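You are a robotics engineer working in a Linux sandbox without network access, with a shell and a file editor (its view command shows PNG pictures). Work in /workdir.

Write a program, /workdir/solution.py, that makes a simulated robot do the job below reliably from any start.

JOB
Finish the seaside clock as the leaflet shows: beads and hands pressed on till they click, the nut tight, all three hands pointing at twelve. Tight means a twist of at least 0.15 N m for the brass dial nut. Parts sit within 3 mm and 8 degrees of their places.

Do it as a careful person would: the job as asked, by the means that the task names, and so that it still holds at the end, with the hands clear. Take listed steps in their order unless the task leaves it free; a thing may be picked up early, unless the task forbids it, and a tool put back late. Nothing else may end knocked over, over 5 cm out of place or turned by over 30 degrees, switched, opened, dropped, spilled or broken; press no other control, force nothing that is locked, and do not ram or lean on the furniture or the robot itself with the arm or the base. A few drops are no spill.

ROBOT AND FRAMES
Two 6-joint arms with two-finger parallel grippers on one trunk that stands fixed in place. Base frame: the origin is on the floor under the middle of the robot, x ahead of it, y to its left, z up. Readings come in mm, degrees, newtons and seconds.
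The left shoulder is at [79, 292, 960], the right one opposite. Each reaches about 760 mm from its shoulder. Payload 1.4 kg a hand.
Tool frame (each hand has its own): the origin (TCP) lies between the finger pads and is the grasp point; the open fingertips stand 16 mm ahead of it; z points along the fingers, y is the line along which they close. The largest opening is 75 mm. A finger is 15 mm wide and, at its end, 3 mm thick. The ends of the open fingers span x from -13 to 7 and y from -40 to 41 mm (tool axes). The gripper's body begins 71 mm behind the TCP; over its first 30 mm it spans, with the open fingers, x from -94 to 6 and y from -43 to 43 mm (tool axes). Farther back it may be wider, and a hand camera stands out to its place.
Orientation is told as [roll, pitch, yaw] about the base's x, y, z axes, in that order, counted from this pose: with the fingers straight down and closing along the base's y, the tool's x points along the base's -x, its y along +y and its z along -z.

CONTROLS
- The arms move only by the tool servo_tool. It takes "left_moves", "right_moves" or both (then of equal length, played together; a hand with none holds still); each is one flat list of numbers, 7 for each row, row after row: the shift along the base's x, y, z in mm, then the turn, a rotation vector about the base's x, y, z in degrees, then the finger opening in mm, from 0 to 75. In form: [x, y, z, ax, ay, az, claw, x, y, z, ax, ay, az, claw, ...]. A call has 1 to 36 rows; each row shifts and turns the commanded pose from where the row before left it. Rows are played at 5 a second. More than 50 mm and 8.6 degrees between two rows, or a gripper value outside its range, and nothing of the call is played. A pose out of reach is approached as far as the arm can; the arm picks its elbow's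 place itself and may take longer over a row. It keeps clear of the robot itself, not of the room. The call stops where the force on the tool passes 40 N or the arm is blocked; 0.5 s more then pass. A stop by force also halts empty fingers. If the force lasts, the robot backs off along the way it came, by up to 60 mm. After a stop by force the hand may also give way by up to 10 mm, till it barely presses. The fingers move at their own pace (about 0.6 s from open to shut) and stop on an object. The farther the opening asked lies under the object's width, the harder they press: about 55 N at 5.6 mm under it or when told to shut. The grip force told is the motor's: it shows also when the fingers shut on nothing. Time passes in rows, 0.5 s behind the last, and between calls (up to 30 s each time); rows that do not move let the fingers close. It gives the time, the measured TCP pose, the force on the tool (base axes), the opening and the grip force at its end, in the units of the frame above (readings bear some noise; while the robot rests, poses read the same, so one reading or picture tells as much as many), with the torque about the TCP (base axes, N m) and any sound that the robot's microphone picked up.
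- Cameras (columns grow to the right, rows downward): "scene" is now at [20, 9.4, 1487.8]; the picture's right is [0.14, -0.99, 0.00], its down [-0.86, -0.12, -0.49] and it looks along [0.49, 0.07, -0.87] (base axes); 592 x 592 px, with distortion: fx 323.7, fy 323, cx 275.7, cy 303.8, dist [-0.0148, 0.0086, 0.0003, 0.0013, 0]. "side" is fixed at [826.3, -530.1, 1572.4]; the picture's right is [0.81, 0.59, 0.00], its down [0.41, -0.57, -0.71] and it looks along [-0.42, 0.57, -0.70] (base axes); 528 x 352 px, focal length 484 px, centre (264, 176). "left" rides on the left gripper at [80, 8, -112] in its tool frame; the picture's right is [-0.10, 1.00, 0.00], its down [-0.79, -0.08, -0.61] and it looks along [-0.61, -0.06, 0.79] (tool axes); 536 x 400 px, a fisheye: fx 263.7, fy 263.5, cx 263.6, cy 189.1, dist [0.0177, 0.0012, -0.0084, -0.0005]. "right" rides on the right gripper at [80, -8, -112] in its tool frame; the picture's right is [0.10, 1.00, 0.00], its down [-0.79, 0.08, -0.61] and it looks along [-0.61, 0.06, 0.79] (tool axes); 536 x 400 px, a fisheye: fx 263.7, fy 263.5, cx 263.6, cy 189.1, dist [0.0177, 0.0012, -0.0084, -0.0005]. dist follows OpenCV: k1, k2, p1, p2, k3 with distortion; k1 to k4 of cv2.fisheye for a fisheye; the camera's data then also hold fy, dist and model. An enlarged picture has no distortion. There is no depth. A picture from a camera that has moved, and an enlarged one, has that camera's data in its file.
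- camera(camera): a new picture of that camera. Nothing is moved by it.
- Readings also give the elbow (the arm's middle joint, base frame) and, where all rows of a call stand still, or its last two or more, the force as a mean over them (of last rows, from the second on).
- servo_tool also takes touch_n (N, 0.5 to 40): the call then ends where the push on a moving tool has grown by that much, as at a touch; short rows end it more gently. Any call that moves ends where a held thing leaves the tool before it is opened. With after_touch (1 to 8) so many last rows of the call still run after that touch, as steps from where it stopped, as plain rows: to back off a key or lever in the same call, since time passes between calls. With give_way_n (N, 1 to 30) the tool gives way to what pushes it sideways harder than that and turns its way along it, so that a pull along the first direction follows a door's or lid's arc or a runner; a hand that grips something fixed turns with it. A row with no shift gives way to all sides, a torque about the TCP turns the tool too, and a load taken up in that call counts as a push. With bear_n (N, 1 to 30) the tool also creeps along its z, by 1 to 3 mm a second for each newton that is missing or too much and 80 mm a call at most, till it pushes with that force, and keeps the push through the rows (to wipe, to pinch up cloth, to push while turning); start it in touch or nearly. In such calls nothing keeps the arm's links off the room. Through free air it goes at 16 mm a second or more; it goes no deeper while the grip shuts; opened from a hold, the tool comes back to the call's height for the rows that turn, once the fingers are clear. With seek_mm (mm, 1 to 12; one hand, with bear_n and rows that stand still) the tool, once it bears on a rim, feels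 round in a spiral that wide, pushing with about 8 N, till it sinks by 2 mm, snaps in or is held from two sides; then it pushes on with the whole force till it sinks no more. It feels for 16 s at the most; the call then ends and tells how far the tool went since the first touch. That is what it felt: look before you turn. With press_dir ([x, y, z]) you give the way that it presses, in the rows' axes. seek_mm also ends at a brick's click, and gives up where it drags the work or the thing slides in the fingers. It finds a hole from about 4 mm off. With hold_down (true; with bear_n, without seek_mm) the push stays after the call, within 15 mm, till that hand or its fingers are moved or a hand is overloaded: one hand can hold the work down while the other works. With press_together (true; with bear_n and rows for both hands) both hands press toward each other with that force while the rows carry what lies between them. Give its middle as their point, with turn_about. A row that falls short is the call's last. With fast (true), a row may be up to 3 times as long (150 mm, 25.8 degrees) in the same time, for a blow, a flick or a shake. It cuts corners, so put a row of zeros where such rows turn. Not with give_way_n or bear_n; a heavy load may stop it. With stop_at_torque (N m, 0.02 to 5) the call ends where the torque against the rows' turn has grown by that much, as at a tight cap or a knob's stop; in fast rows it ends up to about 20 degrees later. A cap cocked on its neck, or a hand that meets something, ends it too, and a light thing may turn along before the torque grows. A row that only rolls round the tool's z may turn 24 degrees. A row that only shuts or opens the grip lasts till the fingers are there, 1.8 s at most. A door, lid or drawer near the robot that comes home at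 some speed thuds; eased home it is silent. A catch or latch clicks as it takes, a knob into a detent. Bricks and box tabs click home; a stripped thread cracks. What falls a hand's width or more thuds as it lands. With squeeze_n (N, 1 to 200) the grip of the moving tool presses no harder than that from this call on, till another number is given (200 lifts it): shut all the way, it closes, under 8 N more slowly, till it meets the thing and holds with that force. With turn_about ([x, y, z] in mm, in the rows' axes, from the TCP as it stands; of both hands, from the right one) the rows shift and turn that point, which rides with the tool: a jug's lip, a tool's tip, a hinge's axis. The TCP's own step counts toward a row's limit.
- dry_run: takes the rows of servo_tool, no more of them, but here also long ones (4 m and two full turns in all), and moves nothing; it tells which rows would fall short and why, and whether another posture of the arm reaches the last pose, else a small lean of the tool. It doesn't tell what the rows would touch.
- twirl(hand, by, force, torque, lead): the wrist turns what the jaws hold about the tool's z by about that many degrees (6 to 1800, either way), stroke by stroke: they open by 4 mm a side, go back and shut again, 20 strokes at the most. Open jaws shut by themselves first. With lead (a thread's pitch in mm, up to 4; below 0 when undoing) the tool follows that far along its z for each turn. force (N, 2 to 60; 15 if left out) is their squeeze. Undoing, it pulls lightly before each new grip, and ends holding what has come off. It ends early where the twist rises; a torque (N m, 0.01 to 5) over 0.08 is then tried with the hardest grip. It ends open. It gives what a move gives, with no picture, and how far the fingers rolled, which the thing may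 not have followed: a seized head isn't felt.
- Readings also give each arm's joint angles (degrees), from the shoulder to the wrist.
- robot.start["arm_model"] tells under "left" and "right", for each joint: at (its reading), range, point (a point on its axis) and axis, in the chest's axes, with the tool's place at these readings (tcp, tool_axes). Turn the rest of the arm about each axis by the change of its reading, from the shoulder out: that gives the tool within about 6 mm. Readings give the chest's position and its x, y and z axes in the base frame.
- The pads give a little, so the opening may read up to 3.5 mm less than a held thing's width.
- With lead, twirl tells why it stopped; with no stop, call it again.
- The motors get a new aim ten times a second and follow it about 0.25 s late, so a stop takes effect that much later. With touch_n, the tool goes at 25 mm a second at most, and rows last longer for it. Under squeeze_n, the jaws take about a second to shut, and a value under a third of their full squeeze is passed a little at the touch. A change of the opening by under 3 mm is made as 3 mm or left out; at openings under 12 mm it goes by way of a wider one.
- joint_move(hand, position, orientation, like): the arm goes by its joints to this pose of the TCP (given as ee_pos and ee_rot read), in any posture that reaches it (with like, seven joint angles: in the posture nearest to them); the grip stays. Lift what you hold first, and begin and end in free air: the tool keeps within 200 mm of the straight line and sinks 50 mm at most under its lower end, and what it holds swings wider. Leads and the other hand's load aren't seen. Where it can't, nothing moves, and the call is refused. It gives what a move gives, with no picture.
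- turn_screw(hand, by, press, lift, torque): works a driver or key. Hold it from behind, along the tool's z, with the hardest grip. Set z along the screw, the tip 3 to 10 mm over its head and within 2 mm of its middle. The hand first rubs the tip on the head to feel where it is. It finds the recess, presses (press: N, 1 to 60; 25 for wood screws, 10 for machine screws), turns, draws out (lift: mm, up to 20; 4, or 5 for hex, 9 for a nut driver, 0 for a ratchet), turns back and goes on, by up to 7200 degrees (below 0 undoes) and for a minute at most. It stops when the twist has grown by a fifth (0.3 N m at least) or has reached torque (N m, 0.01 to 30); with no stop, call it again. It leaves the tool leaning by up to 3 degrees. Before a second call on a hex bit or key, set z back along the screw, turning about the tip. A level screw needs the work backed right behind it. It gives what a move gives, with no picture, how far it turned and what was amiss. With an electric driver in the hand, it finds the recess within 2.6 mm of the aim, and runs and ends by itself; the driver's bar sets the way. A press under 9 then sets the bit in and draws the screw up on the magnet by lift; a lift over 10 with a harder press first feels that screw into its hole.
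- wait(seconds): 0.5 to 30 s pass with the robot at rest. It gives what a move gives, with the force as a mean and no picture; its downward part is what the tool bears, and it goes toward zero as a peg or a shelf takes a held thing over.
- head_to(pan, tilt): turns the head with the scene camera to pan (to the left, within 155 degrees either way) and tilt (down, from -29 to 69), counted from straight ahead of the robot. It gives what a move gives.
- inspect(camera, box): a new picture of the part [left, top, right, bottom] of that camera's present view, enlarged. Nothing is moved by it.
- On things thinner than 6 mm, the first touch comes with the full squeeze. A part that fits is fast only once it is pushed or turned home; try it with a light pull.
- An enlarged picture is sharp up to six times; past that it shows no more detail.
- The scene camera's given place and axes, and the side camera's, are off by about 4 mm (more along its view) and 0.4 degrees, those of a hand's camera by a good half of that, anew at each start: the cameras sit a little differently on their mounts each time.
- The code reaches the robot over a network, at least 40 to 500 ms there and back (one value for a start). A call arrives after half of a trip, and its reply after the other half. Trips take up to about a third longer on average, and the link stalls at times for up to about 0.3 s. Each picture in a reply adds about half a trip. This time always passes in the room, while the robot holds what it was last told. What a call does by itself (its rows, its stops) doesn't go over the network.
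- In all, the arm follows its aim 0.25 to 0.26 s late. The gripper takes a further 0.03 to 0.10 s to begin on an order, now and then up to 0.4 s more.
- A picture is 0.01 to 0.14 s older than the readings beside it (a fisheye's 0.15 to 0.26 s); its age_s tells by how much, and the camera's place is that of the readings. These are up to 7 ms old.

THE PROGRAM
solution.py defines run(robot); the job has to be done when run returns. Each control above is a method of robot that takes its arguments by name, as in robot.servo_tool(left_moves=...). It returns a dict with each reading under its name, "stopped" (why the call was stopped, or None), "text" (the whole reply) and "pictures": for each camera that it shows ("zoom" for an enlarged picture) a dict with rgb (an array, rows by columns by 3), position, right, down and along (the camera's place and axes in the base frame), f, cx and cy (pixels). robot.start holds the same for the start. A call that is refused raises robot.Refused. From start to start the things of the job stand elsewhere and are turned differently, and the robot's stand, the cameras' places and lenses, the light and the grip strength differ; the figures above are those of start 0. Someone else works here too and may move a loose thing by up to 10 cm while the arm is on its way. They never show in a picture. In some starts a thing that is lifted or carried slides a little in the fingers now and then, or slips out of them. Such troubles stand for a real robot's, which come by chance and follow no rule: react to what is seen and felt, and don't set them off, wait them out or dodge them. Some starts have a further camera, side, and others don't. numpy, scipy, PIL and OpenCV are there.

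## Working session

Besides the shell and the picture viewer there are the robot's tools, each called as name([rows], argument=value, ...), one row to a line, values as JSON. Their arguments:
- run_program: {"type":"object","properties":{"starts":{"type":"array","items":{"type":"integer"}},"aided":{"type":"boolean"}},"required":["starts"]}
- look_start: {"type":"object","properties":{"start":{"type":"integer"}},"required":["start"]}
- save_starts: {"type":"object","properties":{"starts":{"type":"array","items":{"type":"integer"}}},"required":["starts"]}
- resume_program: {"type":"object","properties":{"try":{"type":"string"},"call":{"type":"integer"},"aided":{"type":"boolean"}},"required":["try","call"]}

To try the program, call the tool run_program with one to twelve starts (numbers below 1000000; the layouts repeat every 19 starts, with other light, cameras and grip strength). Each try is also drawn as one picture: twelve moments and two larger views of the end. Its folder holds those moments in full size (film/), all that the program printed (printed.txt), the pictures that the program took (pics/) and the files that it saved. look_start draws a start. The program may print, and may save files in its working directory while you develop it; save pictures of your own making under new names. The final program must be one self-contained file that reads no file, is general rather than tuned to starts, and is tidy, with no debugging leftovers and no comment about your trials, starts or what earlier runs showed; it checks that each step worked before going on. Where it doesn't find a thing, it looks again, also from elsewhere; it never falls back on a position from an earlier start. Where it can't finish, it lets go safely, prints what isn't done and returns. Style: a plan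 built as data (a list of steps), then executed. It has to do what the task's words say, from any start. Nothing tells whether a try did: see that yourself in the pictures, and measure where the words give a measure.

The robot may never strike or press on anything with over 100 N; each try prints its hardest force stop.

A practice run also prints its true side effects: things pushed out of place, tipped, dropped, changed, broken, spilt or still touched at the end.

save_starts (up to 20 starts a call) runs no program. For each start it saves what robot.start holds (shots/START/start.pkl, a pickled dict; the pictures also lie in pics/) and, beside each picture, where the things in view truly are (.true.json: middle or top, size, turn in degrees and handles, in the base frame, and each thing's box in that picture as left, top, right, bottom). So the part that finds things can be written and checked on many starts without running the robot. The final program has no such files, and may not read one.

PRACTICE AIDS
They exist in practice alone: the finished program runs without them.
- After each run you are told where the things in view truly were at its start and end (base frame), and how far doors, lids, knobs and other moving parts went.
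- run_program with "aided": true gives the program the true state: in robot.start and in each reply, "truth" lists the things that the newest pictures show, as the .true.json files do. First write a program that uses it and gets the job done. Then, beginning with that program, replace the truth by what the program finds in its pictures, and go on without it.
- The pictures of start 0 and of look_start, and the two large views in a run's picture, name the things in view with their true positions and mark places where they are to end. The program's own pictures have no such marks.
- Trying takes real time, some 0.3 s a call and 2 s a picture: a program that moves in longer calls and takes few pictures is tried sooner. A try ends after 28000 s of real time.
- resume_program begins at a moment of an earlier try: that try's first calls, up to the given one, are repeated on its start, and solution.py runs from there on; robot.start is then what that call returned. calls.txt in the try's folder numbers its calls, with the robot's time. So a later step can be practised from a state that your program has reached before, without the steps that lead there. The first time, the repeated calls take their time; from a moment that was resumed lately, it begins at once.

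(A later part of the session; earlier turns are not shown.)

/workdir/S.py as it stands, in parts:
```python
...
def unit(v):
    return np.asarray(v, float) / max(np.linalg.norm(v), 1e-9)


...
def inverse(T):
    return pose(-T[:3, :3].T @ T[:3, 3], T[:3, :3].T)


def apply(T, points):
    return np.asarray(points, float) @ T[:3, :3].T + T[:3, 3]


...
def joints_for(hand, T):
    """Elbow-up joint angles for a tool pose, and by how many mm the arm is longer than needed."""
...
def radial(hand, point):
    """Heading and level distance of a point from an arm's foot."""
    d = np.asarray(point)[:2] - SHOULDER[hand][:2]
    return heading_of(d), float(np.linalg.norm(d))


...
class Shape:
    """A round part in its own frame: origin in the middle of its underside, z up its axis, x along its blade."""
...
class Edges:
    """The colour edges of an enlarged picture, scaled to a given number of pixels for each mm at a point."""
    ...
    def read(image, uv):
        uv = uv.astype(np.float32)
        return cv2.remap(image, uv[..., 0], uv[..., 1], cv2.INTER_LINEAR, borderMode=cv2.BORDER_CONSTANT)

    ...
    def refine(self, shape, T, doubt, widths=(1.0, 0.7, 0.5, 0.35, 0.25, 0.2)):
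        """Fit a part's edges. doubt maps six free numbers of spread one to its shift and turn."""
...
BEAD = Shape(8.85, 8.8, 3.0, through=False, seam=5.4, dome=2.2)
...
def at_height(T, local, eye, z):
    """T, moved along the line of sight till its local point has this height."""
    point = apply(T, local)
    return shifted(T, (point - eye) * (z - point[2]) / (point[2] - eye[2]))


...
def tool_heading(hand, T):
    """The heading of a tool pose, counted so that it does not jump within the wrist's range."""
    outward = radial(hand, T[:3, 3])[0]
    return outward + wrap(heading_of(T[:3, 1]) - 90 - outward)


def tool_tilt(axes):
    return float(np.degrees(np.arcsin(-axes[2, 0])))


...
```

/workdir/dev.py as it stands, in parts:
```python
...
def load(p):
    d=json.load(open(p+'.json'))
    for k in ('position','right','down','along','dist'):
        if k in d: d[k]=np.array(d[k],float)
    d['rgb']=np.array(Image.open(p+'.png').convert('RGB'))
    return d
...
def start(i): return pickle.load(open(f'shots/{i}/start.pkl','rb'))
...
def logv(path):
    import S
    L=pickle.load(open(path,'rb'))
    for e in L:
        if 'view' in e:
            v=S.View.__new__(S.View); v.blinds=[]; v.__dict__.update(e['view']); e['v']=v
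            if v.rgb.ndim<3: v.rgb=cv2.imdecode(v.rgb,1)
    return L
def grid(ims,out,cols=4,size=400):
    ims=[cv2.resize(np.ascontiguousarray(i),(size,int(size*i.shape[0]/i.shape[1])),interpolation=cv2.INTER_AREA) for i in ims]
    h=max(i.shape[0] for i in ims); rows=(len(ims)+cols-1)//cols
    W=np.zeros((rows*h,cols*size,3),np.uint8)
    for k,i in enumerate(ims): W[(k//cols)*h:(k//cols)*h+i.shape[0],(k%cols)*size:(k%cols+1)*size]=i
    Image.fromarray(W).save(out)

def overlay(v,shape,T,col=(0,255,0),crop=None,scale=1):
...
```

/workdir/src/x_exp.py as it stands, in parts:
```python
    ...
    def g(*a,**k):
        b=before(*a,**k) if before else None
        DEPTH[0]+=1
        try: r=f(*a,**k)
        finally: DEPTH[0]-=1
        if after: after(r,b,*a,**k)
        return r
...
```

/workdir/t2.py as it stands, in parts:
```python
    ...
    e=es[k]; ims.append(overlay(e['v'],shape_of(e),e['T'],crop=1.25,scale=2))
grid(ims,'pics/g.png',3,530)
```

run_program(starts=[0,1,5,3])

```text
start 0: the program ran to its end; ended at 137 s after 92 calls; force stops 0; side effects: ck bead0 on the floor; ck dial is still touched; picture: runs/015_start0/film.png
truly, at the start (base frame, mm): white dial collar middle [273.0, 404.0, 761.0], turned -82.0 degrees; red flower bead middle [407.0, -160.0, 757.0], turned -82.0 degrees; pink flower bead middle [355.0, -27.0, 757.0], turned -65.0 degrees; white flower bead middle [456.0, -44.0, 757.0], turned -82.0 degrees; yellow flower bead middle [302.0, -253.0, 746.0], turned 39.0 degrees; white flower bead middle [392.0, -53.0, 757.0], turned -82.0 degrees; pink flower bead middle [505.0, -87.0, 757.0], turned -175.0 degrees; yellow flower bead middle [522.0, -8.0, 757.0], turned 152.0 degrees; pink flower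 bead middle [385.0, -119.0, 757.0], turned 171.0 degrees; white flower bead middle [319.0, -129.0, 757.0], turned -80.0 degrees; yellow flower bead middle [286.0, -76.0, 757.0], turned 147.0 degrees; white flower bead middle [451.0, -212.0, 746.0], turned 70.0 degrees; pink flower bead middle [385.0, 0.0, 757.0], turned -82.0 degrees; brass dial nut middle [257.0, 253.0, 755.0], turned 163.0 degrees; hour hand middle [382.0, 444.0, 762.0], turned -82.0 degrees; minute hand middle [402.0, 381.0, 762.0], turned -82.0 degrees
truly, at the end (base frame, mm): white dial collar middle [273.0, 404.0, 761.0], turned -82.0 degrees; red flower bead middle [330.0, -103.0, 6.0], turned -106.0 degrees; pink flower bead middle [355.0, -27.0, 757.0], turned -65.0 degrees; white flower bead middle [456.0, -44.0, 757.0], turned -82.0 degrees; yellow flower bead middle [302.0, -253.0, 746.0], turned 39.0 degrees; white flower bead middle [392.0, -53.0, 757.0], turned -82.0 degrees; pink flower bead middle [505.0, -87.0, 757.0], turned -175.0 degrees; yellow flower bead middle [522.0, -8.0, 757.0], turned 152.0 degrees; pink flower bead middle [385.0, -119.0, 757.0], turned 171.0 degrees; white flower bead middle [319.0, -129.0, 757.0], turned -80.0 degrees; yellow flower bead middle [286.0, -76.0, 757.0], turned 147.0 degrees; white flower bead middle [451.0, -212.0, 746.0], turned 70.0 degrees; pink flower bead middle [385.0, 0.0, 757.0], turned -82.0 degrees; brass dial nut middle [257.0, 253.0, 755.0], turned 163.0 degrees; hour hand middle [382.0, 444.0, 762.0], turned -82.0 degrees; minute hand middle [402.0, 381.0, 762.0], turned -82.0 degrees
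FAILED the red bead on the pin at 12  1645, in g
    try: r=f(*a,**k)
           ~^^^^^^^^
  File "solution.py", line 1610, in click
    raise Trouble(f"the {step.kind.name} did not click")
<run_path>.Trouble: the red bead did not click

start 1: the program ran to its end; ended at 906 s after 805 calls; force stops 0; side effects: none; picture: runs/015_start1/film.png
truly, at the start (base frame, mm): white dial collar middle [318.0, 248.0, 761.0], turned -85.0 degrees; red flower bead middle [423.0, -322.0, 757.0], turned -85.0 degrees; pink flower bead middle [282.0, -88.0, 757.0], turned 0.0 degrees; white flower bead middle [479.0, -209.0, 757.0], turned -85.0 degrees; yellow flower bead middle [359.0, -327.0, 757.0], turned -85.0 degrees; white flower bead middle [414.0, -214.0, 757.0], turned -85.0 degrees; pink flower bead middle [468.0, -267.0, 757.0], turned -71.0 degrees; yellow flower bead middle [506.0, -152.0, 757.0], turned -89.0 degrees; pink flower bead middle [432.0, -282.0, 757.0], turned -21.0 degrees; white flower bead middle [354.0, -274.0, 757.0], turned -85.0 degrees; yellow flower bead middle [311.0, -247.0, 757.0], turned -116.0 degrees; white flower bead middle [479.0, -331.0, 757.0], turned -20.0 degrees; pink flower bead middle [391.0, -152.0, 757.0], turned 52.0 degrees; brass dial nut middle [318.0, 199.0, 755.0], turned 89.0 degrees; hour hand middle [430.0, 283.0, 762.0], turned -85.0 degrees; minute hand middle [446.0, 219.0, 762.0], turned -85.0 degrees
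truly, at the end (base frame, mm): white dial collar middle [445.0, -11.0, 776.0], turned -105.0 degrees; red flower bead middle [523.0, -5.0, 779.0], turned -64.0 degrees; pink flower bead middle [383.0, -56.0, 779.0], turned -6.0 degrees; white flower bead middle [490.0, -75.0, 779.0], turned -70.0 degrees; yellow flower bead middle [439.0, 65.0, 779.0], turned -34.0 degrees; white flower bead middle [414.0, -82.0, 779.0], turned -68.0 degrees; pink flower bead middle [509.0, 32.0, 779.0], turned -55.0 degrees; yellow flower bead middle [453.0, -89.0, 779.0], turned -82.0 degrees; pink flower bead middle [376.0, 21.0, 779.0], turned 21.0 degrees; white flower bead middle [402.0, 51.0, 779.0], turned -44.0 degrees; yellow flower bead middle [369.0, -19.0, 779.0], turned -84.0 degrees; white flower bead middle [478.0, 58.0, 779.0], turned 22.0 degrees; pink flower bead middle [516.0, -44.0, 779.0], turned 39.0 degrees; brass dial nut middle [446.0, -12.0, 788.0], turned 48.0 degrees; hour hand middle [430.0, 283.0, 762.0], turned -85.0 degrees; minute hand middle [446.0, 219.0, 762.0], turned -85.0 degrees

start 5: the program ran to its end; ended at 653 s after 503 calls; force stops 0; side effects: none; picture: runs/015_start5/film.png
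truly, at the start (base frame, mm): white dial collar middle [451.0, 222.0, 761.0], turned -90.0 degrees; red flower bead middle [488.0, -369.0, 757.0], turned -2.0 degrees; pink flower bead middle [366.0, -223.0, 746.0], turned 100.0 degrees; white flower bead middle [619.0, -250.0, 757.0], turned -5.0 degrees; yellow flower bead middle [464.0, -436.0, 746.0], turned 108.0 degrees; white flower bead middle [504.0, -247.0, 757.0], turned -90.0 degrees; pink flower bead middle [527.0, -341.0, 757.0], turned 167.0 degrees; yellow flower bead middle [547.0, -180.0, 757.0], turned 35.0 degrees; pink flower bead middle [491.0, -327.0, 757.0], turned 26.0 degrees; white flower bead middle [419.0, -352.0, 757.0], turned -123.0 degrees; yellow flower bead middle [439.0, -247.0, 757.0], turned -90.0 degrees; white flower bead middle [598.0, -420.0, 746.0], turned 96.0 degrees; pink flower bead middle [508.0, -211.0, 757.0], turned 11.0 degrees; brass dial nut middle [388.0, 51.0, 755.0], turned 173.0 degrees; hour hand middle [565.0, 246.0, 762.0], turned -90.0 degrees; minute hand middle [575.0, 181.0, 762.0], turned -90.0 degrees
truly, at the end (base frame, mm): white dial collar middle [451.0, 222.0, 761.0], turned -90.0 degrees; red flower bead middle [629.0, -55.0, 779.0], turned 29.0 degrees; pink flower bead middle [484.0, -87.0, 779.0], turned 127.0 degrees; white flower bead middle [588.0, -120.0, 779.0], turned 6.0 degrees; yellow flower bead middle [555.0, 25.0, 779.0], turned 157.0 degrees; white flower bead middle [511.0, -117.0, 779.0], turned -75.0 degrees; pink flower bead middle [620.0, -16.0, 779.0], turned -161.0 degrees; yellow flower bead middle [549.0, -129.0, 779.0], turned 38.0 degrees; pink flower bead middle [487.0, -10.0, 779.0], turned 63.0 degrees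; white flower bead middle [516.0, 17.0, 779.0], turned -78.0 degrees; yellow flower bead middle [475.0, -48.0, 779.0], turned -70.0 degrees; white flower bead middle [417.0, -323.0, 760.0], turned 156.0 degrees; pink flower bead middle [617.0, -93.0, 779.0], turned 19.0 degrees; brass dial nut middle [388.0, 51.0, 755.0], turned 173.0 degrees; hour hand middle [565.0, 246.0, 762.0], turned -90.0 degrees; minute hand middle [575.0, 181.0, 762.0], turned -90.0 degrees
FAILED the white bead on the pin at 10 solution.py", line 911, in _send
    raise Stopped(f"the {self.hand} arm was stopped: {stop}")
<run_path>.Stopped: the right arm was stopped: right hand out of reach, approached as far as the arm can

start 3: the program ran to its end; ended at 207 s after 136 calls; force stops 0; side effects: none; picture: runs/015_start3/film.png
truly, at the start (base frame, mm): white dial collar middle [359.0, 335.0, 761.0], turned -100.0 degrees; red flower bead middle [265.0, -252.0, 757.0], turned 49.0 degrees; pink flower bead middle [203.0, 26.0, 746.0], turned 137.0 degrees; white flower bead middle [370.0, -141.0, 757.0], turned -66.0 degrees; yellow flower bead middle [218.0, -272.0, 749.0], turned -9.0 degrees; white flower bead middle [300.0, -133.0, 757.0], turned 6.0 degrees; pink flower bead middle [421.0, -192.0, 757.0], turned -125.0 degrees; yellow flower bead middle [403.0, -95.0, 757.0], turned -100.0 degrees; pink flower bead middle [290.0, -178.0, 757.0], turned 173.0 degrees; white flower bead middle [241.0, -210.0, 757.0], turned 15.0 degrees; yellow flower bead middle [195.0, -106.0, 746.0], turned -93.0 degrees; white flower bead middle [375.0, -254.0, 757.0], turned -100.0 degrees; pink flower bead middle [357.0, -81.0, 757.0], turned -1.0 degrees;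 brass dial nut middle [270.0, 265.0, 751.0], turned 25.0 degrees; hour hand middle [475.0, 340.0, 762.0], turned -100.0 degrees; minute hand middle [474.0, 274.0, 762.0], turned -100.0 degrees
truly, at the end (base frame, mm): white dial collar middle [359.0, 335.0, 761.0], turned -100.0 degrees; red flower bead middle [490.0, 37.0, 779.0], turned 95.0 degrees; pink flower bead middle [203.0, 26.0, 746.0], turned 137.0 degrees; white flower bead middle [370.0, -141.0, 757.0], turned -66.0 degrees; yellow flower bead middle [218.0, -272.0, 749.0], turned -9.0 degrees; white flower bead middle [300.0, -133.0, 757.0], turned 6.0 degrees; pink flower bead middle [421.0, -192.0, 757.0], turned -125.0 degrees; yellow flower bead middle [401.0, -25.0, 779.0], turned -92.0 degrees; pink flower bead middle [290.0, -178.0, 757.0], turned 173.0 degrees; white flower bead middle [241.0, -210.0, 757.0], turned 15.0 degrees; yellow flower bead middle [195.0, -106.0, 746.0], turned -93.0 degrees; white flower bead middle [375.0, -254.0, 757.0], turned -100.0 degrees; pink flower bead middle [357.0, -81.0, 757.0], turned -1.0 degrees; brass dial nut middle [270.0, 265.0, 751.0], turned 24.0 degrees; hour hand middle [475.0, 340.0, 762.0], turned -100.0 degrees; minute hand middle [474.0, 274.0, 762.0], turned -100.0 degrees
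FAILED the yellow bead on the pin at 6     ~^^^^^^^^
  File "solution.py", line 1275, in way_to_fetch
    raise Trouble(f"the {part.kind.name} or its place is out of reach")
<run_path>.Trouble: the yellow bead or its place is out of reach
```

```bash
cd /workdir && head -c 5000 runs/015_start0/log.txt | cut -c1-170
```

```text
sight 8 True [-0.9  6.1 -2.   3.5  1.5  0.1] 
sight 9 True [-0.3 -0.5 -3.6  0.   0.  -0.1] 
sight 10 True [ 0.4  0.4 -0.1 -0.  -0.   0.2] 
sight 11 True [ 0.9 -0.8  0.3 -0.3  0.2  0.2] 
sight 12 True [ 1.1 -0.4 -0.8 -0.2 -0.1  0. ] 
sight 13 True [-2.3  4.6 -1.9 -0.8 -2.5  0.6] 
sight 14 True [-0.7 -0.1  1.7  0.1 -0.2  0.1] 
sight 15 True [ 0.9 -0.5  0.3  0.1 -0.  -0.3] 
sight 16 True [ 1.6  0.3  3.3  0.7 -0.2 -0.1] 
sight 17 True [-0.4  1.   1.   0.3 -0.2 -0.1] 
===== the red bead on the pin at 12 call 43 t 65.2
 note c0.95 y0.78 w0.77 r0.76 w0.75 w0.75 y0.74 n0.74 p0.73 p0.73 s0.71 p0.70 p0.70 w0.67/179 m0.62 y0.61 h0.58
find red bead s0.76 lean1 hd145 [ 408.3 -159.7  750. ]
way left cost 1.5 hd -53 tilt 24 pinch None direct 0.9s
examine 28 red bead s0.76 lean1 hd145 [ 408.3 -159.7  750. ] -> red bead s0.62 lean0 hd-162 [ 411.3 -169.3  751. ]
settle False 5 [ 0.8 -1.8  3.1]
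refit 29 0.45 [ 0.4  1.   0.2 -0.1 -0.1 -0.1] tool [ 8.9  1.4 20.3] w 29.4
refit 30 0.48 [-1.8 -0.4  0.2 -0.1 -0.1 -0. ] tool [ 9.2 -0.3 19.7] w 16.0
THREAD call 66
 sight 31 True [ 0.3  0.9  0.4 -0.1  0.1  0.1] 
 refit 32 0.57 [-0.5 -0.1  1.  -0.5 -2.6  0. ] tool [ 9.3 -0.4 18.6] w 15.7
 settle True 4 [-0.3  0.3 -0.2]
 sight 33 True [-0.4 -0.9 -0.4  0.   0.1 -0.1] 
 settle True 4 [-0.1  0.3 -0.2]
 press 3 [-2.   1.4  0.7] [-0.62, 0.32, 4.3]
 press 0 [-1.4  1.1  1.3] [1.84, -0.5, 0.0]
 sight 34 True [ 0.  -0.   0.2  0.   0.  -0. ] 
 refit 35 0.47 [-0.7  0.1  0.5 -0.2 -1.   0. ] tool [ 9.8 -0.4 17.9] w 15.7
CLICK call 83
 press 6 [-2.9  1.9  0.4] [1.0, -1.0, 7.62]
 press 9 [-3.3  2.8 -0.5] [-2.44, 0.38, 11.16]
 press 12 [-3.8  3.2 -1.4] [-0.79, -0.26, 13.55]
  HEARD thud, thud, thud, thud
 press 16 [-7.1  4.7 -7. ] [2.37, -1.21, 17.18]
 press 20 [-10.    6.1  -9.6] [1.8, -0.92, 21.38]
 press 24 [-10.4   6.3 -10.9] [1.47, -1.27, 24.96]
 press 28 [-12.9   6.6 -15.7] [3.27, -1.24, 27.79]
 press 31 [-13.3   6.5 -16.6] [-1.84, 0.54, 32.15]
 press 0 [-5.4  2.3 -4.1] [-3.53, 1.78, 3.15]
Traceback (most recent call last):
  File "solution.py", line 1685, in run
    j.step=step; say('=====',step,'call',NC[0],'t',j.link.readings['time_s']); j.carry_out(step)
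                                                                               ~~~~~~~~~~~^^^^^^
  File "solution.py", line 1620, in carry_out
    getattr(self, step.fastening)(step)
    ~~~~~~~~~~~~~~~~~~~~~~~~~~~~~^^^^^^
  File "solution.py", line 1645, in g
    try: r=f(*a,**k)
           ~^^^^^^^^
  File "solution.py", line 1610, in click
    raise Trouble(f"the {step.kind.name} did not click")
<run_path>.Trouble: the red bead did not click
```

```bash
cd /workdir && for s in 1 5; do grep -E "=====|way |HEARD|on_post|press 3 " runs/015_start$s/log.txt | cut -c1-80 | awk '/=====/{printf "\n%s ", $0; next} /press 3/{printf "| P %s ", substr($0,index($0,"["),17); next} {printf "| %s", $0}' | sed 's/the //g; s/===== //; s/  */ /g' ; done
```

```text
red bead on pin at 12 call 39 t 57.8 | way right cost 1.5 hd -3 tilt 24 pinch None direct 0.7s| P [-1.1 -0.2 0. ] | HEARD snap| on_post [ 0.1 0. -0.4 0.4 -0.6 -0. ]
yellow bead on pin at 3 call 85 t 108.6 | way right cost 0.3 hd 18 tilt 16 pinch None direct 0.9s| P [-0.7 -1.1 1. ] | HEARD snap| on_post [ 0.1 -0. -0.2 0.4 -0.9 -0. ]
yellow bead on pin at 6 call 120 t 146.4 | way right cost 0.2 hd 12 tilt 12 pinch None direct 1.3s| P [-0.2 -0.4 0.2] | HEARD snap| on_post [ 0. 0. -0.1 0.3 -0.9 -0. ]
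yellow bead on pin at 9 call 148 t 177.9 | way right cost 0.6 hd -5 tilt 16 pinch None direct 1.1s| P [-0.1 0.2 0.2] | HEARD snap| on_post [ 0.1 -0. -0.2 1.1 -1.4 -0.1]
pink bead on pin at 1 call 185 t 220.0 | way right cost 0.6 hd 24 tilt 16 pinch None direct 0.9s| P [-0.9 -0.4 -0.1] | HEARD snap| on_post [ 0.1 -0. -0. 0.4 -2.1 -0.1]
pink bead on pin at 5 call 227 t 265.4 | way right cost 0.9 hd 43 tilt 8 pinch None direct 1.6s| P [-0.5 -0. -0.5] | HEARD snap| on_post [-0. 0. -0.4 0.2 -1.2 -0.1]
pink bead on pin at 7 call 271 t 311.0 | way right cost 0.2 hd 3 tilt 12 pinch None direct 1.2s| P [-0.7 -0.2 0.1] | HEARD snap| on_post [ 0. -0. -0.2 0.4 -0.6 -0. ]
pink bead on pin at 11 call 311 t 355.0 | way right cost 1.3 hd 5 tilt 24 pinch None direct 0.8s| P [-0.8 -0.1 -0.5] | P [0.6 1.4 6.3] [-1 | P [-2.7 -0.7 1. ] | P [-0.9 -0.5 -0.4] | P [-2. -1. 1.3] | HEARD snap| on_post [ 0.1 -0. -0.3 0.2 -0.9 -0. ]
white bead on pin at 2 call 430 t 482.7 | way right cost 0.4 hd 13 tilt 12 pinch None direct 0.9s| P [-1.4 -0.5 0.6] | P [0.8 0.2 6.9] [2. | P [-1. -0.4 0.3] | P [-1.6 -0.7 2.4] | P [-0.3 -0.2 7.4] | P [-0.8 0. 1. ] | HEARD snap| on_post [ 0.1 -0.1 -0.4 0.5 -1.1 -0.1]
white bead on pin at 4 call 556 t 614.1 | way right cost 0.2 hd 14 tilt 12 pinch None direct 1.2s| P [-0.6 -0.4 0.2] | HEARD snap| on_post [-0. 0. -1. 0.3 -1. -0.1]
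white bead on pin at 8 call 586 t 646.1 | way right cost 0.3 hd 6 tilt 12 pinch None direct 1.2s| P [-1.4 -0.8 2.2] | P [0.3 0.4 6.3] [1. | P [0. 0.2 0. ] [2. | HEARD snap| on_post [ 0.1 -0.1 -0.4 0.7 -0.8 -0.1]
white bead on pin at 10 call 659 t 725.7 | way right cost 1.0 hd -4 tilt 20 pinch None direct 0.9s| HEARD snap| P [-1.1 -0.6 -0.6] | on_post [ 0.1 -0. -0.2 0.6 -1.3 -0.1]
collar on arbor call 698 t 769.2 | way left cost 0.4 hd -11 tilt 12 pinch None direct 1.2s| P [-0.6 0.5 -1.6] | on_post [-0. 0. -1.2 -0.8 -0.4 -0.1]
nut on arbor call 744 t 823.4 | way left cost 4.7 hd -21 tilt 8 pinch 0.5 RELAY to right 3.0s| way right cost 0.3 hd 50 tilt 12 pinch None direct 1.4s| P [-1.8 -1. 18.5] | P [-1. -0.5 10.1] | on_post [ 0. -0. -0.1 -0.4 0.4 0. ]
red bead on pin at 12 call 39 t 62.4 | way right cost 3.9 hd -10 tilt 36 pinch None direct 0.5s| HEARD snap| P [-0.7 -0.3 -1.9] | on_post [ 0. -0. -0.4 -0. -0.3 -0. ]
yellow bead on pin at 3 call 85 t 117.4 | way right cost 0.7 hd 13 tilt 16 pinch None direct 0.5s| P [-0.9 -0.5 0.1] | HEARD snap| on_post [ 0.1 -0. -0.3 0.3 -1. -0. ]
yellow bead on pin at 6 call 116 t 155.1 | way right cost 0.4 hd 7 tilt 16 pinch None direct 1.0s| P [-0.5 -0.2 -0.1] | HEARD snap| on_post [ 0. 0.1 -0.2 0.3 -1. -0. ]
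yellow bead on pin at 9 call 148 t 195.5 | way right cost 2.4 hd -20 tilt 32 pinch None direct 0.6s| P [-0.6 -0.2 1. ] | HEARD snap| on_post [ 0.1 -0. -0.5 0.2 -0.3 -0. ]
pink bead on pin at 1 call 182 t 242.0 | way right cost 2.3 hd 11 tilt 28 pinch None direct 0.5s| HEARD snap| P [-3.8 -4. -0.5] | on_post [ 0.1 -0. -0.3 0.5 -1.3 -0. ]
pink bead on pin at 5 call 218 t 286.9 | way right cost 0.4 hd -1 tilt 16 pinch None direct 1.0s| P [-1.7 -1.1 0.3] | HEARD snap| on_post [-0. 0. -0.2 0.3 -1.1 -0.1]
pink bead on pin at 7 call 247 t 325.0 | way right cost 0.5 hd -4 tilt 16 pinch None direct 0.9s| P [-1.2 -0.8 -0.2] | HEARD snap| on_post [-0. 0. -0.4 0.4 -0.8 -0.1]
pink bead on pin at 11 call 288 t 375.7 | way right cost 3.7 hd -6 tilt 36 pinch None direct 0.5s| P [-1.2 -0.6 -0.8] | HEARD snap| on_post [ 0.1 -0. -0.4 0.1 -0.3 -0. ]
white bead on pin at 2 call 322 t 419.8 | way right cost 1.4 hd 5 tilt 24 pinch None direct 0.3s| P [-2. -0.9 0.3] | P [0.8 0.2 6.6] [-3 | P [-0.9 0. -0.2] | HEARD snap| on_post [ 0.2 -0.2 -0.3 0.2 -1.8 -0.1]
white bead on pin at 4 call 398 t 512.8 | way right cost 0.4 hd 6 tilt 12 pinch None direct 0.9s| P [-0.9 -0.4 -0.6] | HEARD snap| on_post [-0. 0. -0.3 0.3 -0.9 -0.1]
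white bead on pin at 8 call 431 t 553.0 | way right cost 1.0 hd -9 tilt 20 pinch None direct 0.9s| HEARD snap| P [-1. 0.4 -2. ] | on_post [ 0.1 -0.1 -0.4 0.6 -0.7 -0.1]
white bead on pin at 10 call 472 t 603.8 | way right cost 35.9 hd -13 tilt 44 pinch None RELAY to right 1.3s| way right cost 13.3 hd -113 tilt -36 pinch None RELAY to right 1.7s
 j.step=step; say('=====',step,'call',NC[0],'t',j.link.readings['time_s']); j 
```

```bash
cd /workdir && cat >> dev.py <<'E'
def runlog(d):
    return [e for f in sorted(glob.glob(f'runs/{d}/log[0-9]*.pkl')) for e in logv(f)]
def kind_of(n):
    import S
    return [k for k in S.KINDS if k.name==n][0]
E
cat > v.py <<'E'
from dev import *
import sys
ims=[]; size=330; cols=4
for a in sys.argv[1:]:
    if a.startswith('s='): size=int(a[2:]); cols=1400//size
    elif '_' in a: L=runlog(a)
    else:
        raw=a.endswith('r'); e=L[int(a.rstrip('r'))]; v=e['v']
        im=overlay(v,kind_of(e['kind']).shape,e['T']) if 'kind' in e and not raw else v.rgb.copy()
        if not raw:
            for o in v.blinds: cv2.polylines(im,[cv2.convexHull(np.rint(o).astype(np.int32))],True,(255,0,255),1)
        cv2.putText(im,a,(5,25),0,.8,(255,255,0),2); ims.append(im)
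grid(ims,'pics/g.png',min(cols,len(ims)),size)
E
sed -n '/white bead on the pin at 2 /,/pin at 4 /p' runs/015_start1/log.txt | cut -c1-130 | head -32; grep -A6 "nut on the arbor" runs/015_start1/log.txt | cut -c1-200;  tail -32 runs/015_start5/log.txt | head -14 | cut -c1-200; grep -E "note|find" runs/015_start3/log.txt
```

```text
===== the white bead on the pin at 2 call 430 t 482.7
find white bead s0.70 lean1 hd61 [ 480.3 -206.   753.1]
way right cost 0.4 hd 13 tilt 12 pinch None direct 0.9s
examine 128 white bead s0.70 lean1 hd61 [ 480.3 -206.   753.1] -> white bead s0.75 lean0 hd-89 [ 480.1 -207.   751. ]
settle False 5 [ 0.1 -0.1  0.9]
refit 129 0.63 [ 0.7  0.   0.2 -0.  -0.2 -0.1] tool [ 2.8  0.  19.8] w 29.5
refit 130 0.49 [-0.2  0.  -0.   0.  -0.1  0.1] tool [ 2.9  0.1 19.8] w 16.8
THREAD call 442
 sight 131 True [-0.8  1.7  1.1  0.1  0.1  0.1] 
 refit 132 0.57 [ 0.4 -0.1 -0.1  0.5 -1.7 -0. ] tool [ 2.6 -0.1 19.9] w 16.5
 settle True 2 [-0.5 -0.3  0. ]
 sight 133 True [-0.4  0.  -0.7  0.   0.1  0. ] 
 settle False 10 [-1.2 -0.6 -0.6]
 press 3 [-1.4 -0.5  0.6] [-0.06, 0.4, 4.84]
 press 0 [-0.8 -0.3  2.1] [0.45, 0.69, 0.14]
 sight 134 True [ 0.6 -0.5  0.8  0.1 -0.  -0. ] 
 refit 135 0.63 [ 0.1  0.1 -0.1  0.4 -0.7  0. ] tool [ 2.5 -0.1 20. ] w 16.5
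 settle False 4 [-1.4 -0.8 -0.5]
 sight 136 True [-0.2 -0.5 -0.7 -0.1 -0.   0. ] 
 settle True 9 [-0.1 -0.2 -0.2]
 press 3 [0.8 0.2 6.9] [2.32, 1.41, 4.51]
 press 0 [1.4 0.4 7.5] [1.18, 0.92, -0.47]
 sight 137 True [ 0.2  0.   0.1 -0.   0.  -0.1] 
 refit 138 0.59 [ 0.5  0.3 -0.7  0.1  0.1  0. ] tool [ 3.3 -0.2 18.4] w 16.5
 settle False 4 [1.1 0.7 0. ]
 sight 139 True [ 0.3 -0.4 -0.2 -0.  -0.   0. ] 
 settle True 6 [-0.2 -0.1 -0.5]
 press 3 [-1.  -0.4  0.3] [-5.2, -3.03, 2.66]
 press 0 [ 0.3 -0.3  2.8] [-2.24, -1.7, -0.46]
 sight 140 True [-0.1  0.1  0.5  0.1  0.  -0. ] 
 refit 141 0.63 [-0.   0.   0.1  0.4 -0.7  0. ] tool [ 2.1 -0.  20.5] w 16.5
 settle True 3 [ 0.5  0.  -0.7]
===== the nut on the arbor call 744 t 823.4
find nut s0.81 lean2 hd54 [322.  201.6 747.3]
way left cost 4.7 hd -21 tilt 8 pinch 0.5 RELAY to right 3.0s
examine 206 nut s0.81 lean2 hd54 [322.  201.6 747.3] -> nut s0.67 lean0 hd-121 [317.8 200.9 751. ]
settle True 2 [-0.6  0.3  0.1]
refit 207 0.44 [ 0.8  0.2 -0.2  0.1  0.2  0.1] tool [-4.6  0.4 21.7] w 36.0
refit 208 0.44 [ 0.1 -0.7 -0.1  0.1  0.1  0. ] tool [-5.3 -0.2 21.5] w 21.0
refit 157 0.58 [ 1.7 -0.4 -0.3 -0.1  0.2  0.1] tool [-1.5 -0.3 14.2] w 29.6
settle False 5 [-0.8 -0.3  0.5]
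refit 158 0.61 [ 0.6  0.  -0.2 -0.1  0.1  0.1] tool [-0.2  0.5 12.8] w 29.6
refit 159 0.57 [ 2.3 -1.  -0.2 -0.2  0.1  0.2] tool [-0.7  0.1 14.5] w 16.0
PUT_DOWN call 496
 refit 160 0.35 [-0.1 -0.1 -0.6  0.4 -0.3  1.5] tool [-1.   0.2 15. ] w 16.0
 examine 161 white bead s0.35 lean98 hd-113 [ 409.5 -322.7  760.8] -> white bead s0.70 lean88 hd-113 [ 410.7 -321.4  759.6]
find white bead s0.70 lean88 hd-113 [ 410.7 -321.4  759.6]
way right cost 13.3 hd -113 tilt -36 pinch None RELAY to right 1.7s
Traceback (most recent call last):
  File "solution.py", line 1685, in run
    j.step=step; say('=====',step,'call',NC[0],'t',j.link.readings['time_s']); j.carry_out(step)
                                                                               ~~~~~~~~~~~^^^^^^
  File "solution.py", line 1617, in carry_out
 note c0.96 w0.80 w0.75 y0.73 w0.73 w0.71 s0.70 p0.70 p0.69 r0.67 p0.66 h0.66 m0.64 w0.60 y0.56/15
find red bead s0.67 lean1 hd119 [ 250.4 -260.2  748.5]
find red bead s0.77 lean0 hd-61 [291.8 -41.8 751. ]
find yellow bead s0.73 lean1 hd140 [ 389.2 -102.9  750.5]
find yellow bead s0.56 lean16 hd151 [ 183.5 -115.   736.7]
```

```bash
cd /workdir && python3 v.py 015_start0 28 29 30 32 35 35r 015_start5 157 159 160 161 015_start1 135 138; tail -3 runs/015_start5/calls.txt | cut -c1-600
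```

```text
501 648.6 s servo_tool
502 648.9 s inspect
503 653.0 s servo_tool
```

View /workdir/pics/g.png

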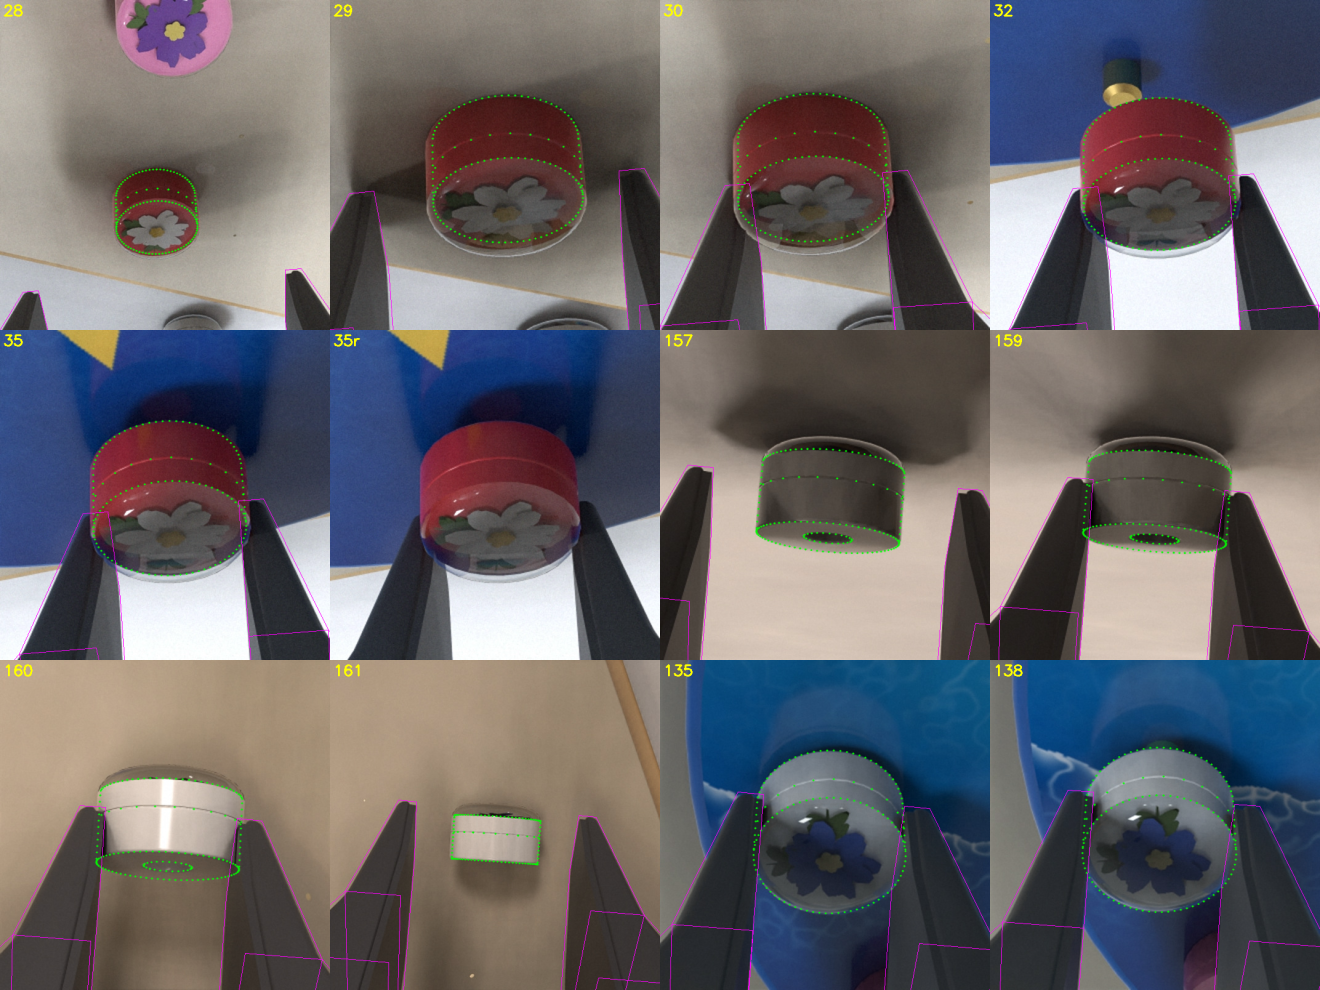

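```bash
cd /workdir && cat > t5.py <<'E'
from dev import *
from S import *
import re,sys
np.set_printoptions(suppress=True,linewidth=200,precision=1)
for d in sys.argv[1:]:
    L=runlog(d); txt=open(f'runs/{d}/log.txt').read().split('=====')[1:]
    for sec in txt:
        ids=[int(x) for x in re.findall(r'refit (\d+)',sec)]
        if 'on_post' not in sec: continue
        pre=[int(x) for x in re.findall(r'refit (\d+)',sec.split('THREAD')[0])][-2:]
        post=[i for i in ids if i>pre[-1]]
        axis=L[post[-1]]['T0'][:3,3]; e=L[post[-2]]; eye=e['v'].eye; p=e['T'][:3,3]; r=unit(p-eye)
        true=((axis-eye)[:2]@r[:2])/(r[:2]@r[:2]); out=[]
        sh=kind_of(e['kind']).shape
        for i in pre+[post[0],post[-2]]:
            e=L[i]; E=Edges(e['v'],e['T'][:3,3],8); T=e['T']
            for _ in range(2): T=E.refine(sh,T,np.diag([5,5,5,.3,.3,1]) if i in pre else np.diag([5,5,5,2,2,1]))
            out.append('%5.1f/%5.1f'%(np.linalg.norm(e['T'][:3,3]-e['v'].eye)-true,np.linalg.norm(T[:3,3]-e['v'].eye)-true))
        e=L[post[-1]]; E=Edges(e['v'],e['T'][:3,3],8); T=e['T']
        for _ in range(2): T=E.refine(sh,T,np.diag([5,5,5,.3,.3,1]))
        print(e['kind'][:6].ljust(6),' | '.join(out),' onpost %.1f'%(np.linalg.norm(T[:3,3]-e['v'].eye)-np.linalg.norm(e['T'][:3,3]-e['v'].eye)))
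E
python3 t5.py 015_start1 015_start5 015_start3
```

```text
red be  -0.2/  1.6 |  -0.6/  0.9 |   0.1/  3.0 |   0.7/  2.4  onpost 0.1
yellow  -1.4/ -2.5 |  -1.8/ -0.1 |  -1.0/  2.4 |  -0.2/  2.1  onpost -0.4
yellow  -0.3/ -2.5 |  -0.7/ -0.1 |   0.3/  2.7 |   0.4/  0.7  onpost -1.0
yellow  -0.0/ -0.8 |  -0.5/  1.2 |   0.3/  2.9 |   0.7/  1.9  onpost -1.6
pink b  -0.7/ -2.9 |  -0.5/ -0.4 |   0.3/  2.9 |   0.6/  2.0  onpost -1.7
pink b   0.5/ -2.5 |   0.6/ -1.2 |   0.9/  1.5 |   0.5/ -0.2  onpost -2.0
pink b  -0.7/ -2.0 |  -0.6/  0.2 |   0.3/  2.5 |   0.7/  1.5  onpost -1.1
pink b  -0.6/  0.1 |  -0.4/  2.5 |   0.5/  3.7 |  -1.2/  3.5  onpost -0.4
white   -1.5/ -2.8 |  -1.5/ -0.5 |  -1.3/ -0.3 |  -0.6/ -0.6  onpost -1.0
white   -0.9/ -2.2 |  -0.8/ -0.8 |  -0.0/  1.7 |   0.2/  0.8  onpost -1.6
white   -0.2/ -1.7 |  -0.2/  1.6 |   0.6/  2.8 |   1.4/  0.9  onpost -1.5
white   -1.5/ -1.6 |  -1.2/  2.0 |  -0.4/  2.9 |  -0.0/  2.7  onpost -1.1
collar   0.7/  0.8 |   0.0/ -1.4 |  -0.4/ -0.7 |  -0.4/ -0.6  onpost -0.8
nut      1.4/  0.3 |   1.5/  1.0 |   1.4/  1.4 |  -0.1/  1.2  onpost 0.4
red be  -0.1/  2.4 |  -0.2/  2.2 |   0.3/  4.1 |   0.8/  4.4  onpost 0.9
yellow  -1.3/ -3.2 |  -1.7/  0.4 |  -0.8/  2.4 |  -0.2/  2.2  onpost -0.6
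yellow  -0.7/ -2.5 |  -0.7/  0.3 |   0.2/  3.1 |   0.5/  1.7  onpost -1.0
yellow   0.3/  1.5 |   0.3/  2.2 |   0.8/  3.6 |   1.3/  3.9  onpost 0.8
pink b  -2.2/ -0.7 |  -2.1/  1.5 |  -1.4/  2.5 |  -0.7/  3.0  onpost -0.4
pink b  -1.7/ -2.7 |  -1.8/ -2.6 |  -0.5/  4.1 |   0.2/  2.6  onpost -1.7
pink b  -1.7/ -2.4 |  -1.8/ -0.4 |  -0.9/  2.2 |  -0.5/  0.8  onpost -1.3
pink b  -2.0/  1.2 |  -0.7/  3.3 |  -0.1/  4.0 |   0.4/  4.3  onpost 1.0
white   -1.6/ -2.7 |  -1.8/  2.1 |  -1.2/  3.6 |  -0.4/  1.0  onpost -1.1
white   -1.4/ -3.0 |  -1.3/ -0.1 |  -0.4/  2.1 |   0.1/  1.3  onpost -1.2
white   -0.4/ -0.4 |  -0.1/  2.0 |   0.3/  2.4 |   0.3/  1.0  onpost -1.2
red be   1.7/  0.4 |   1.6/  1.8 |   2.0/  4.1 |   2.3/  2.9  onpost -0.4
yellow  -0.2/ -2.4 |  -0.8/ -1.4 |  -0.1/  1.9 |   0.3/  1.4  onpost -0.7
```

```bash
cd /workdir && cat > t6.py <<'E'
from dev import *
from S import *
import re,sys
np.set_printoptions(suppress=True,linewidth=200,precision=1)
C={'exam':[],'open':[],'shut':[],'aloft':[],'seated':[],'post':[]}
for d in ('015_start1','015_start5','015_start3'):
    L=runlog(d); txt=open(f'runs/{d}/log.txt').read().split('=====')[1:]
    for sec in txt:
        ids=[int(x) for x in re.findall(r'refit (\d+)',sec)]
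        if 'on_post' not in sec or 'bead' not in sec[:30]: continue
        pre=[int(x) for x in re.findall(r'refit (\d+)',sec.split('THREAD')[0])][-2:]
        ex=[int(x) for x in re.findall(r'examine (\d+)',sec)][-1]
        post=[i for i in ids if i>pre[-1]]
        axis=L[post[-1]]['T0'][:3,3]; e=L[post[-2]]; eye=e['v'].eye; p=e['T'][:3,3]; r=unit(p-eye)
        true=((axis-eye)[:2]@r[:2])/(r[:2]@r[:2])
        for n,i in zip(('open','shut','aloft','seated'),pre+[post[0],post[-2]]): C[n].append((L[i],true))
        e=L[pre[1]]; z=(e['v'].eye+unit(e['T'][:3,3]-e['v'].eye)*true)[2]
        e=L[ex]; C['exam'].append((e,np.linalg.norm(at_height(e['T'],np.zeros(3),e['v'].eye,z)[:3,3]-e['v'].eye)))
        e=L[post[-1]]; C['post'].append((e,np.linalg.norm(e['T'][:3,3]-e['v'].eye)))
for c in C.values():
    for e,_ in c: e['E']=Edges(e['v'],e['T'][:3,3],8)
class B(Shape):
    def edges(s,T,eye,count=48):
        P,W=Shape.edges(s,T,eye,count); l=apply(inverse(T),P); e=apply(inverse(T),eye)
        k=l[:,:2]@unit(e[:2])>-1
        return P[k],W[k]
for name,sh in (('now',BEAD),('near',B(8.85,8.8,3,False,seam=5.4)),('near9',B(8.95,9,3,False,seam=5.4)),('near8.5',B(8.95,8.5,3,False,seam=5.4)),('noseam',B(8.95,8.8,3,False))):
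    out=[]
    for n,c in C.items():
        r=[];t=[]
        for e,true in c:
            T=e['T']
            for _ in range(2): T=e['E'].refine(sh,T,np.diag([5,5,5,.1,.1,1]))
            r.append(np.linalg.norm(T[:3,3]-e['v'].eye)-true)
        out.append('%s %.1f±%.1f'%(n,np.mean(r),np.std(r)))
    print(name.ljust(8),' | '.join(out))
grid([C['post'][k][0]['v'].rgb[110:430,110:430] for k in (0,1,4,8,12,13)],'pics/g.png',3,440)
E
python3 t6.py
```

```text
now      exam -1.3±1.6 | open -1.5±1.6 | shut 0.5±1.4 | aloft 2.1±0.8 | seated 1.4±1.0 | post -0.8±0.8
near     exam -0.5±2.3 | open -0.5±1.9 | shut 6.3±1.6 | aloft 6.5±1.8 | seated 5.7±2.1 | post -1.5±1.0
near9    exam 1.7±2.3 | open 1.5±2.1 | shut 8.7±1.7 | aloft 9.0±1.7 | seated 8.0±2.1 | post 0.6±1.0
near8.5  exam 0.2±1.9 | open -0.1±1.4 | shut 4.9±2.0 | aloft 4.7±2.5 | seated 4.6±2.8 | post -0.8±0.6
noseam   exam 1.2±2.2 | open 1.0±1.8 | shut 7.0±1.6 | aloft 7.1±2.0 | seated 6.4±2.4 | post 0.2±0.9
```

View /workdir/pics/g.png

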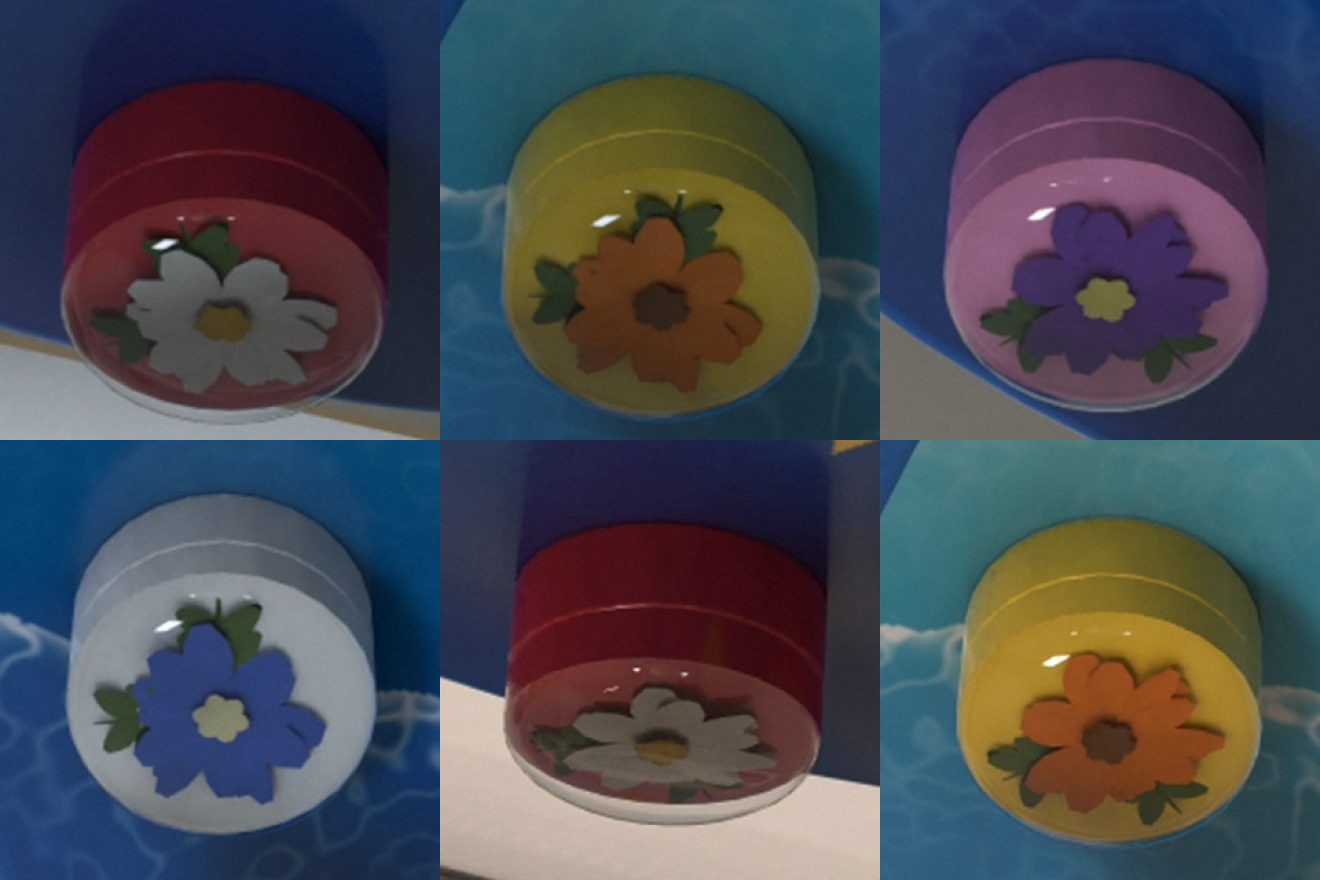

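```bash
cd /workdir && cat > t7.py <<'E'
from dev import *
from S import *
np.set_printoptions(suppress=True,linewidth=200,precision=1)
L=runlog('015_start0')
for i in (28,29,30,32,35):
    e=L[i]; E=Edges(e['v'],e['T'][:3,3],8); T=e['T']
    for _ in range(2): T=E.refine(BEAD,T,np.diag([5,5,5,.3,.3,1]))
    print(i,T[:3,3]-e['T'][:3,3],(inverse(e['tool'])@T)[:3,3],joints_for('left',e['tool']))
print(L[28]['dial'][:3,3])
for s in (1,5,3):
    L=runlog(f'015_start{s}'); out=[]
    for e in L:
        if 'frame' in e and 'T0' in e: out.append('%d:%s'%(radial(e['hand'],e['T'][:3,3])[1],(e['T']-e['T0'])[:2,3].round()))
    print(s,' '.join(out))
L=runlog('015_start5'); e=L[161]; print(joints_for('right',e['tool']),tool_heading('right',e['tool']),tool_tilt(e['tool']))
E
python3 t7.py; python3 -c "
import pickle;d=pickle.load(open('/workdir/shots/0/start.pkl','rb'))['arm_model']['right'];print([j['range'] for j in d['joints']] if 'joints' in d else d.keys())"
```

```text
28 [-2.9  4.3  4.5] [11.8 -0.7 41.6] (array([-53.1,  68.8,  39.4,  47.9,   0. ,   0.2]), np.float64(12.840677507244322))
29 [-4.   5.6  5.3] [12.9  1.5 12.6] (array([-53.1,  73.3,  36.5,  45.3,  -0.3,   0.2]), np.float64(10.093804437817994))
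30 [-3.3  5.   4.6] [12.7  0.  13. ] (array([-53.1,  73.3,  36.5,  45.3,  -0.3,   0.2]), np.float64(10.15438237681576))
32 [-2.2  0.3  1.7] [10.6 -0.3 16.2] (array([-18. ,  35.3,  98.4,  23.4,   5.8,  14.4]), np.float64(134.57719607407495))
35 [-2.1  0.3  1.7] [11.1 -0.2 15.5] (array([-18.2,  38.9,  95.9,  23.9,   5.2,  14.4]), np.float64(126.90099290405044))
[412.5 151.4 773.4]
1 365:[-2. -1.] 472:[-2.  1.] 258:[-1. -0.] 301:[-1. -1.] 364:[-1.  0.] 310:[-1.  0.] 373:[-1. -0.] 410:[-2.  0.] 430:[-0. -1.] 366:[ 2. -2.] 296:[-1. -1.] 422:[ 1. -2.] 264:[-2.  0.] 276:[-4. -1.] 389:[ 0. -1.] 395:[1. 2.]
5 425:[-4. -1.] 493:[-2.  0.] 374:[-1.  1.] 419:[-2.  1.] 448:[-0.  1.] 308:[-0.  1.] 424:[-1.  2.] 459:[-3.  2.] 552:[-2.  1.] 439:[ 2. -0.] 356:[ 2. -1.] 542:[-3.  1.] 351:[1. 1.]
3 191:[-3. -1.] 347:[-0. -0.] 413:[ 1. -1.] 382:[-2. -0.]
(array([ 14.6,  55.7,  80.2,  68.1, -27.5,  45.1]), np.float64(84.41876620516257)) 65.79203893967112 -35.91023537318949
dict_keys(['at', 'range', 'point', 'axis', 'slides', 'tcp', 'tool_axes'])
```

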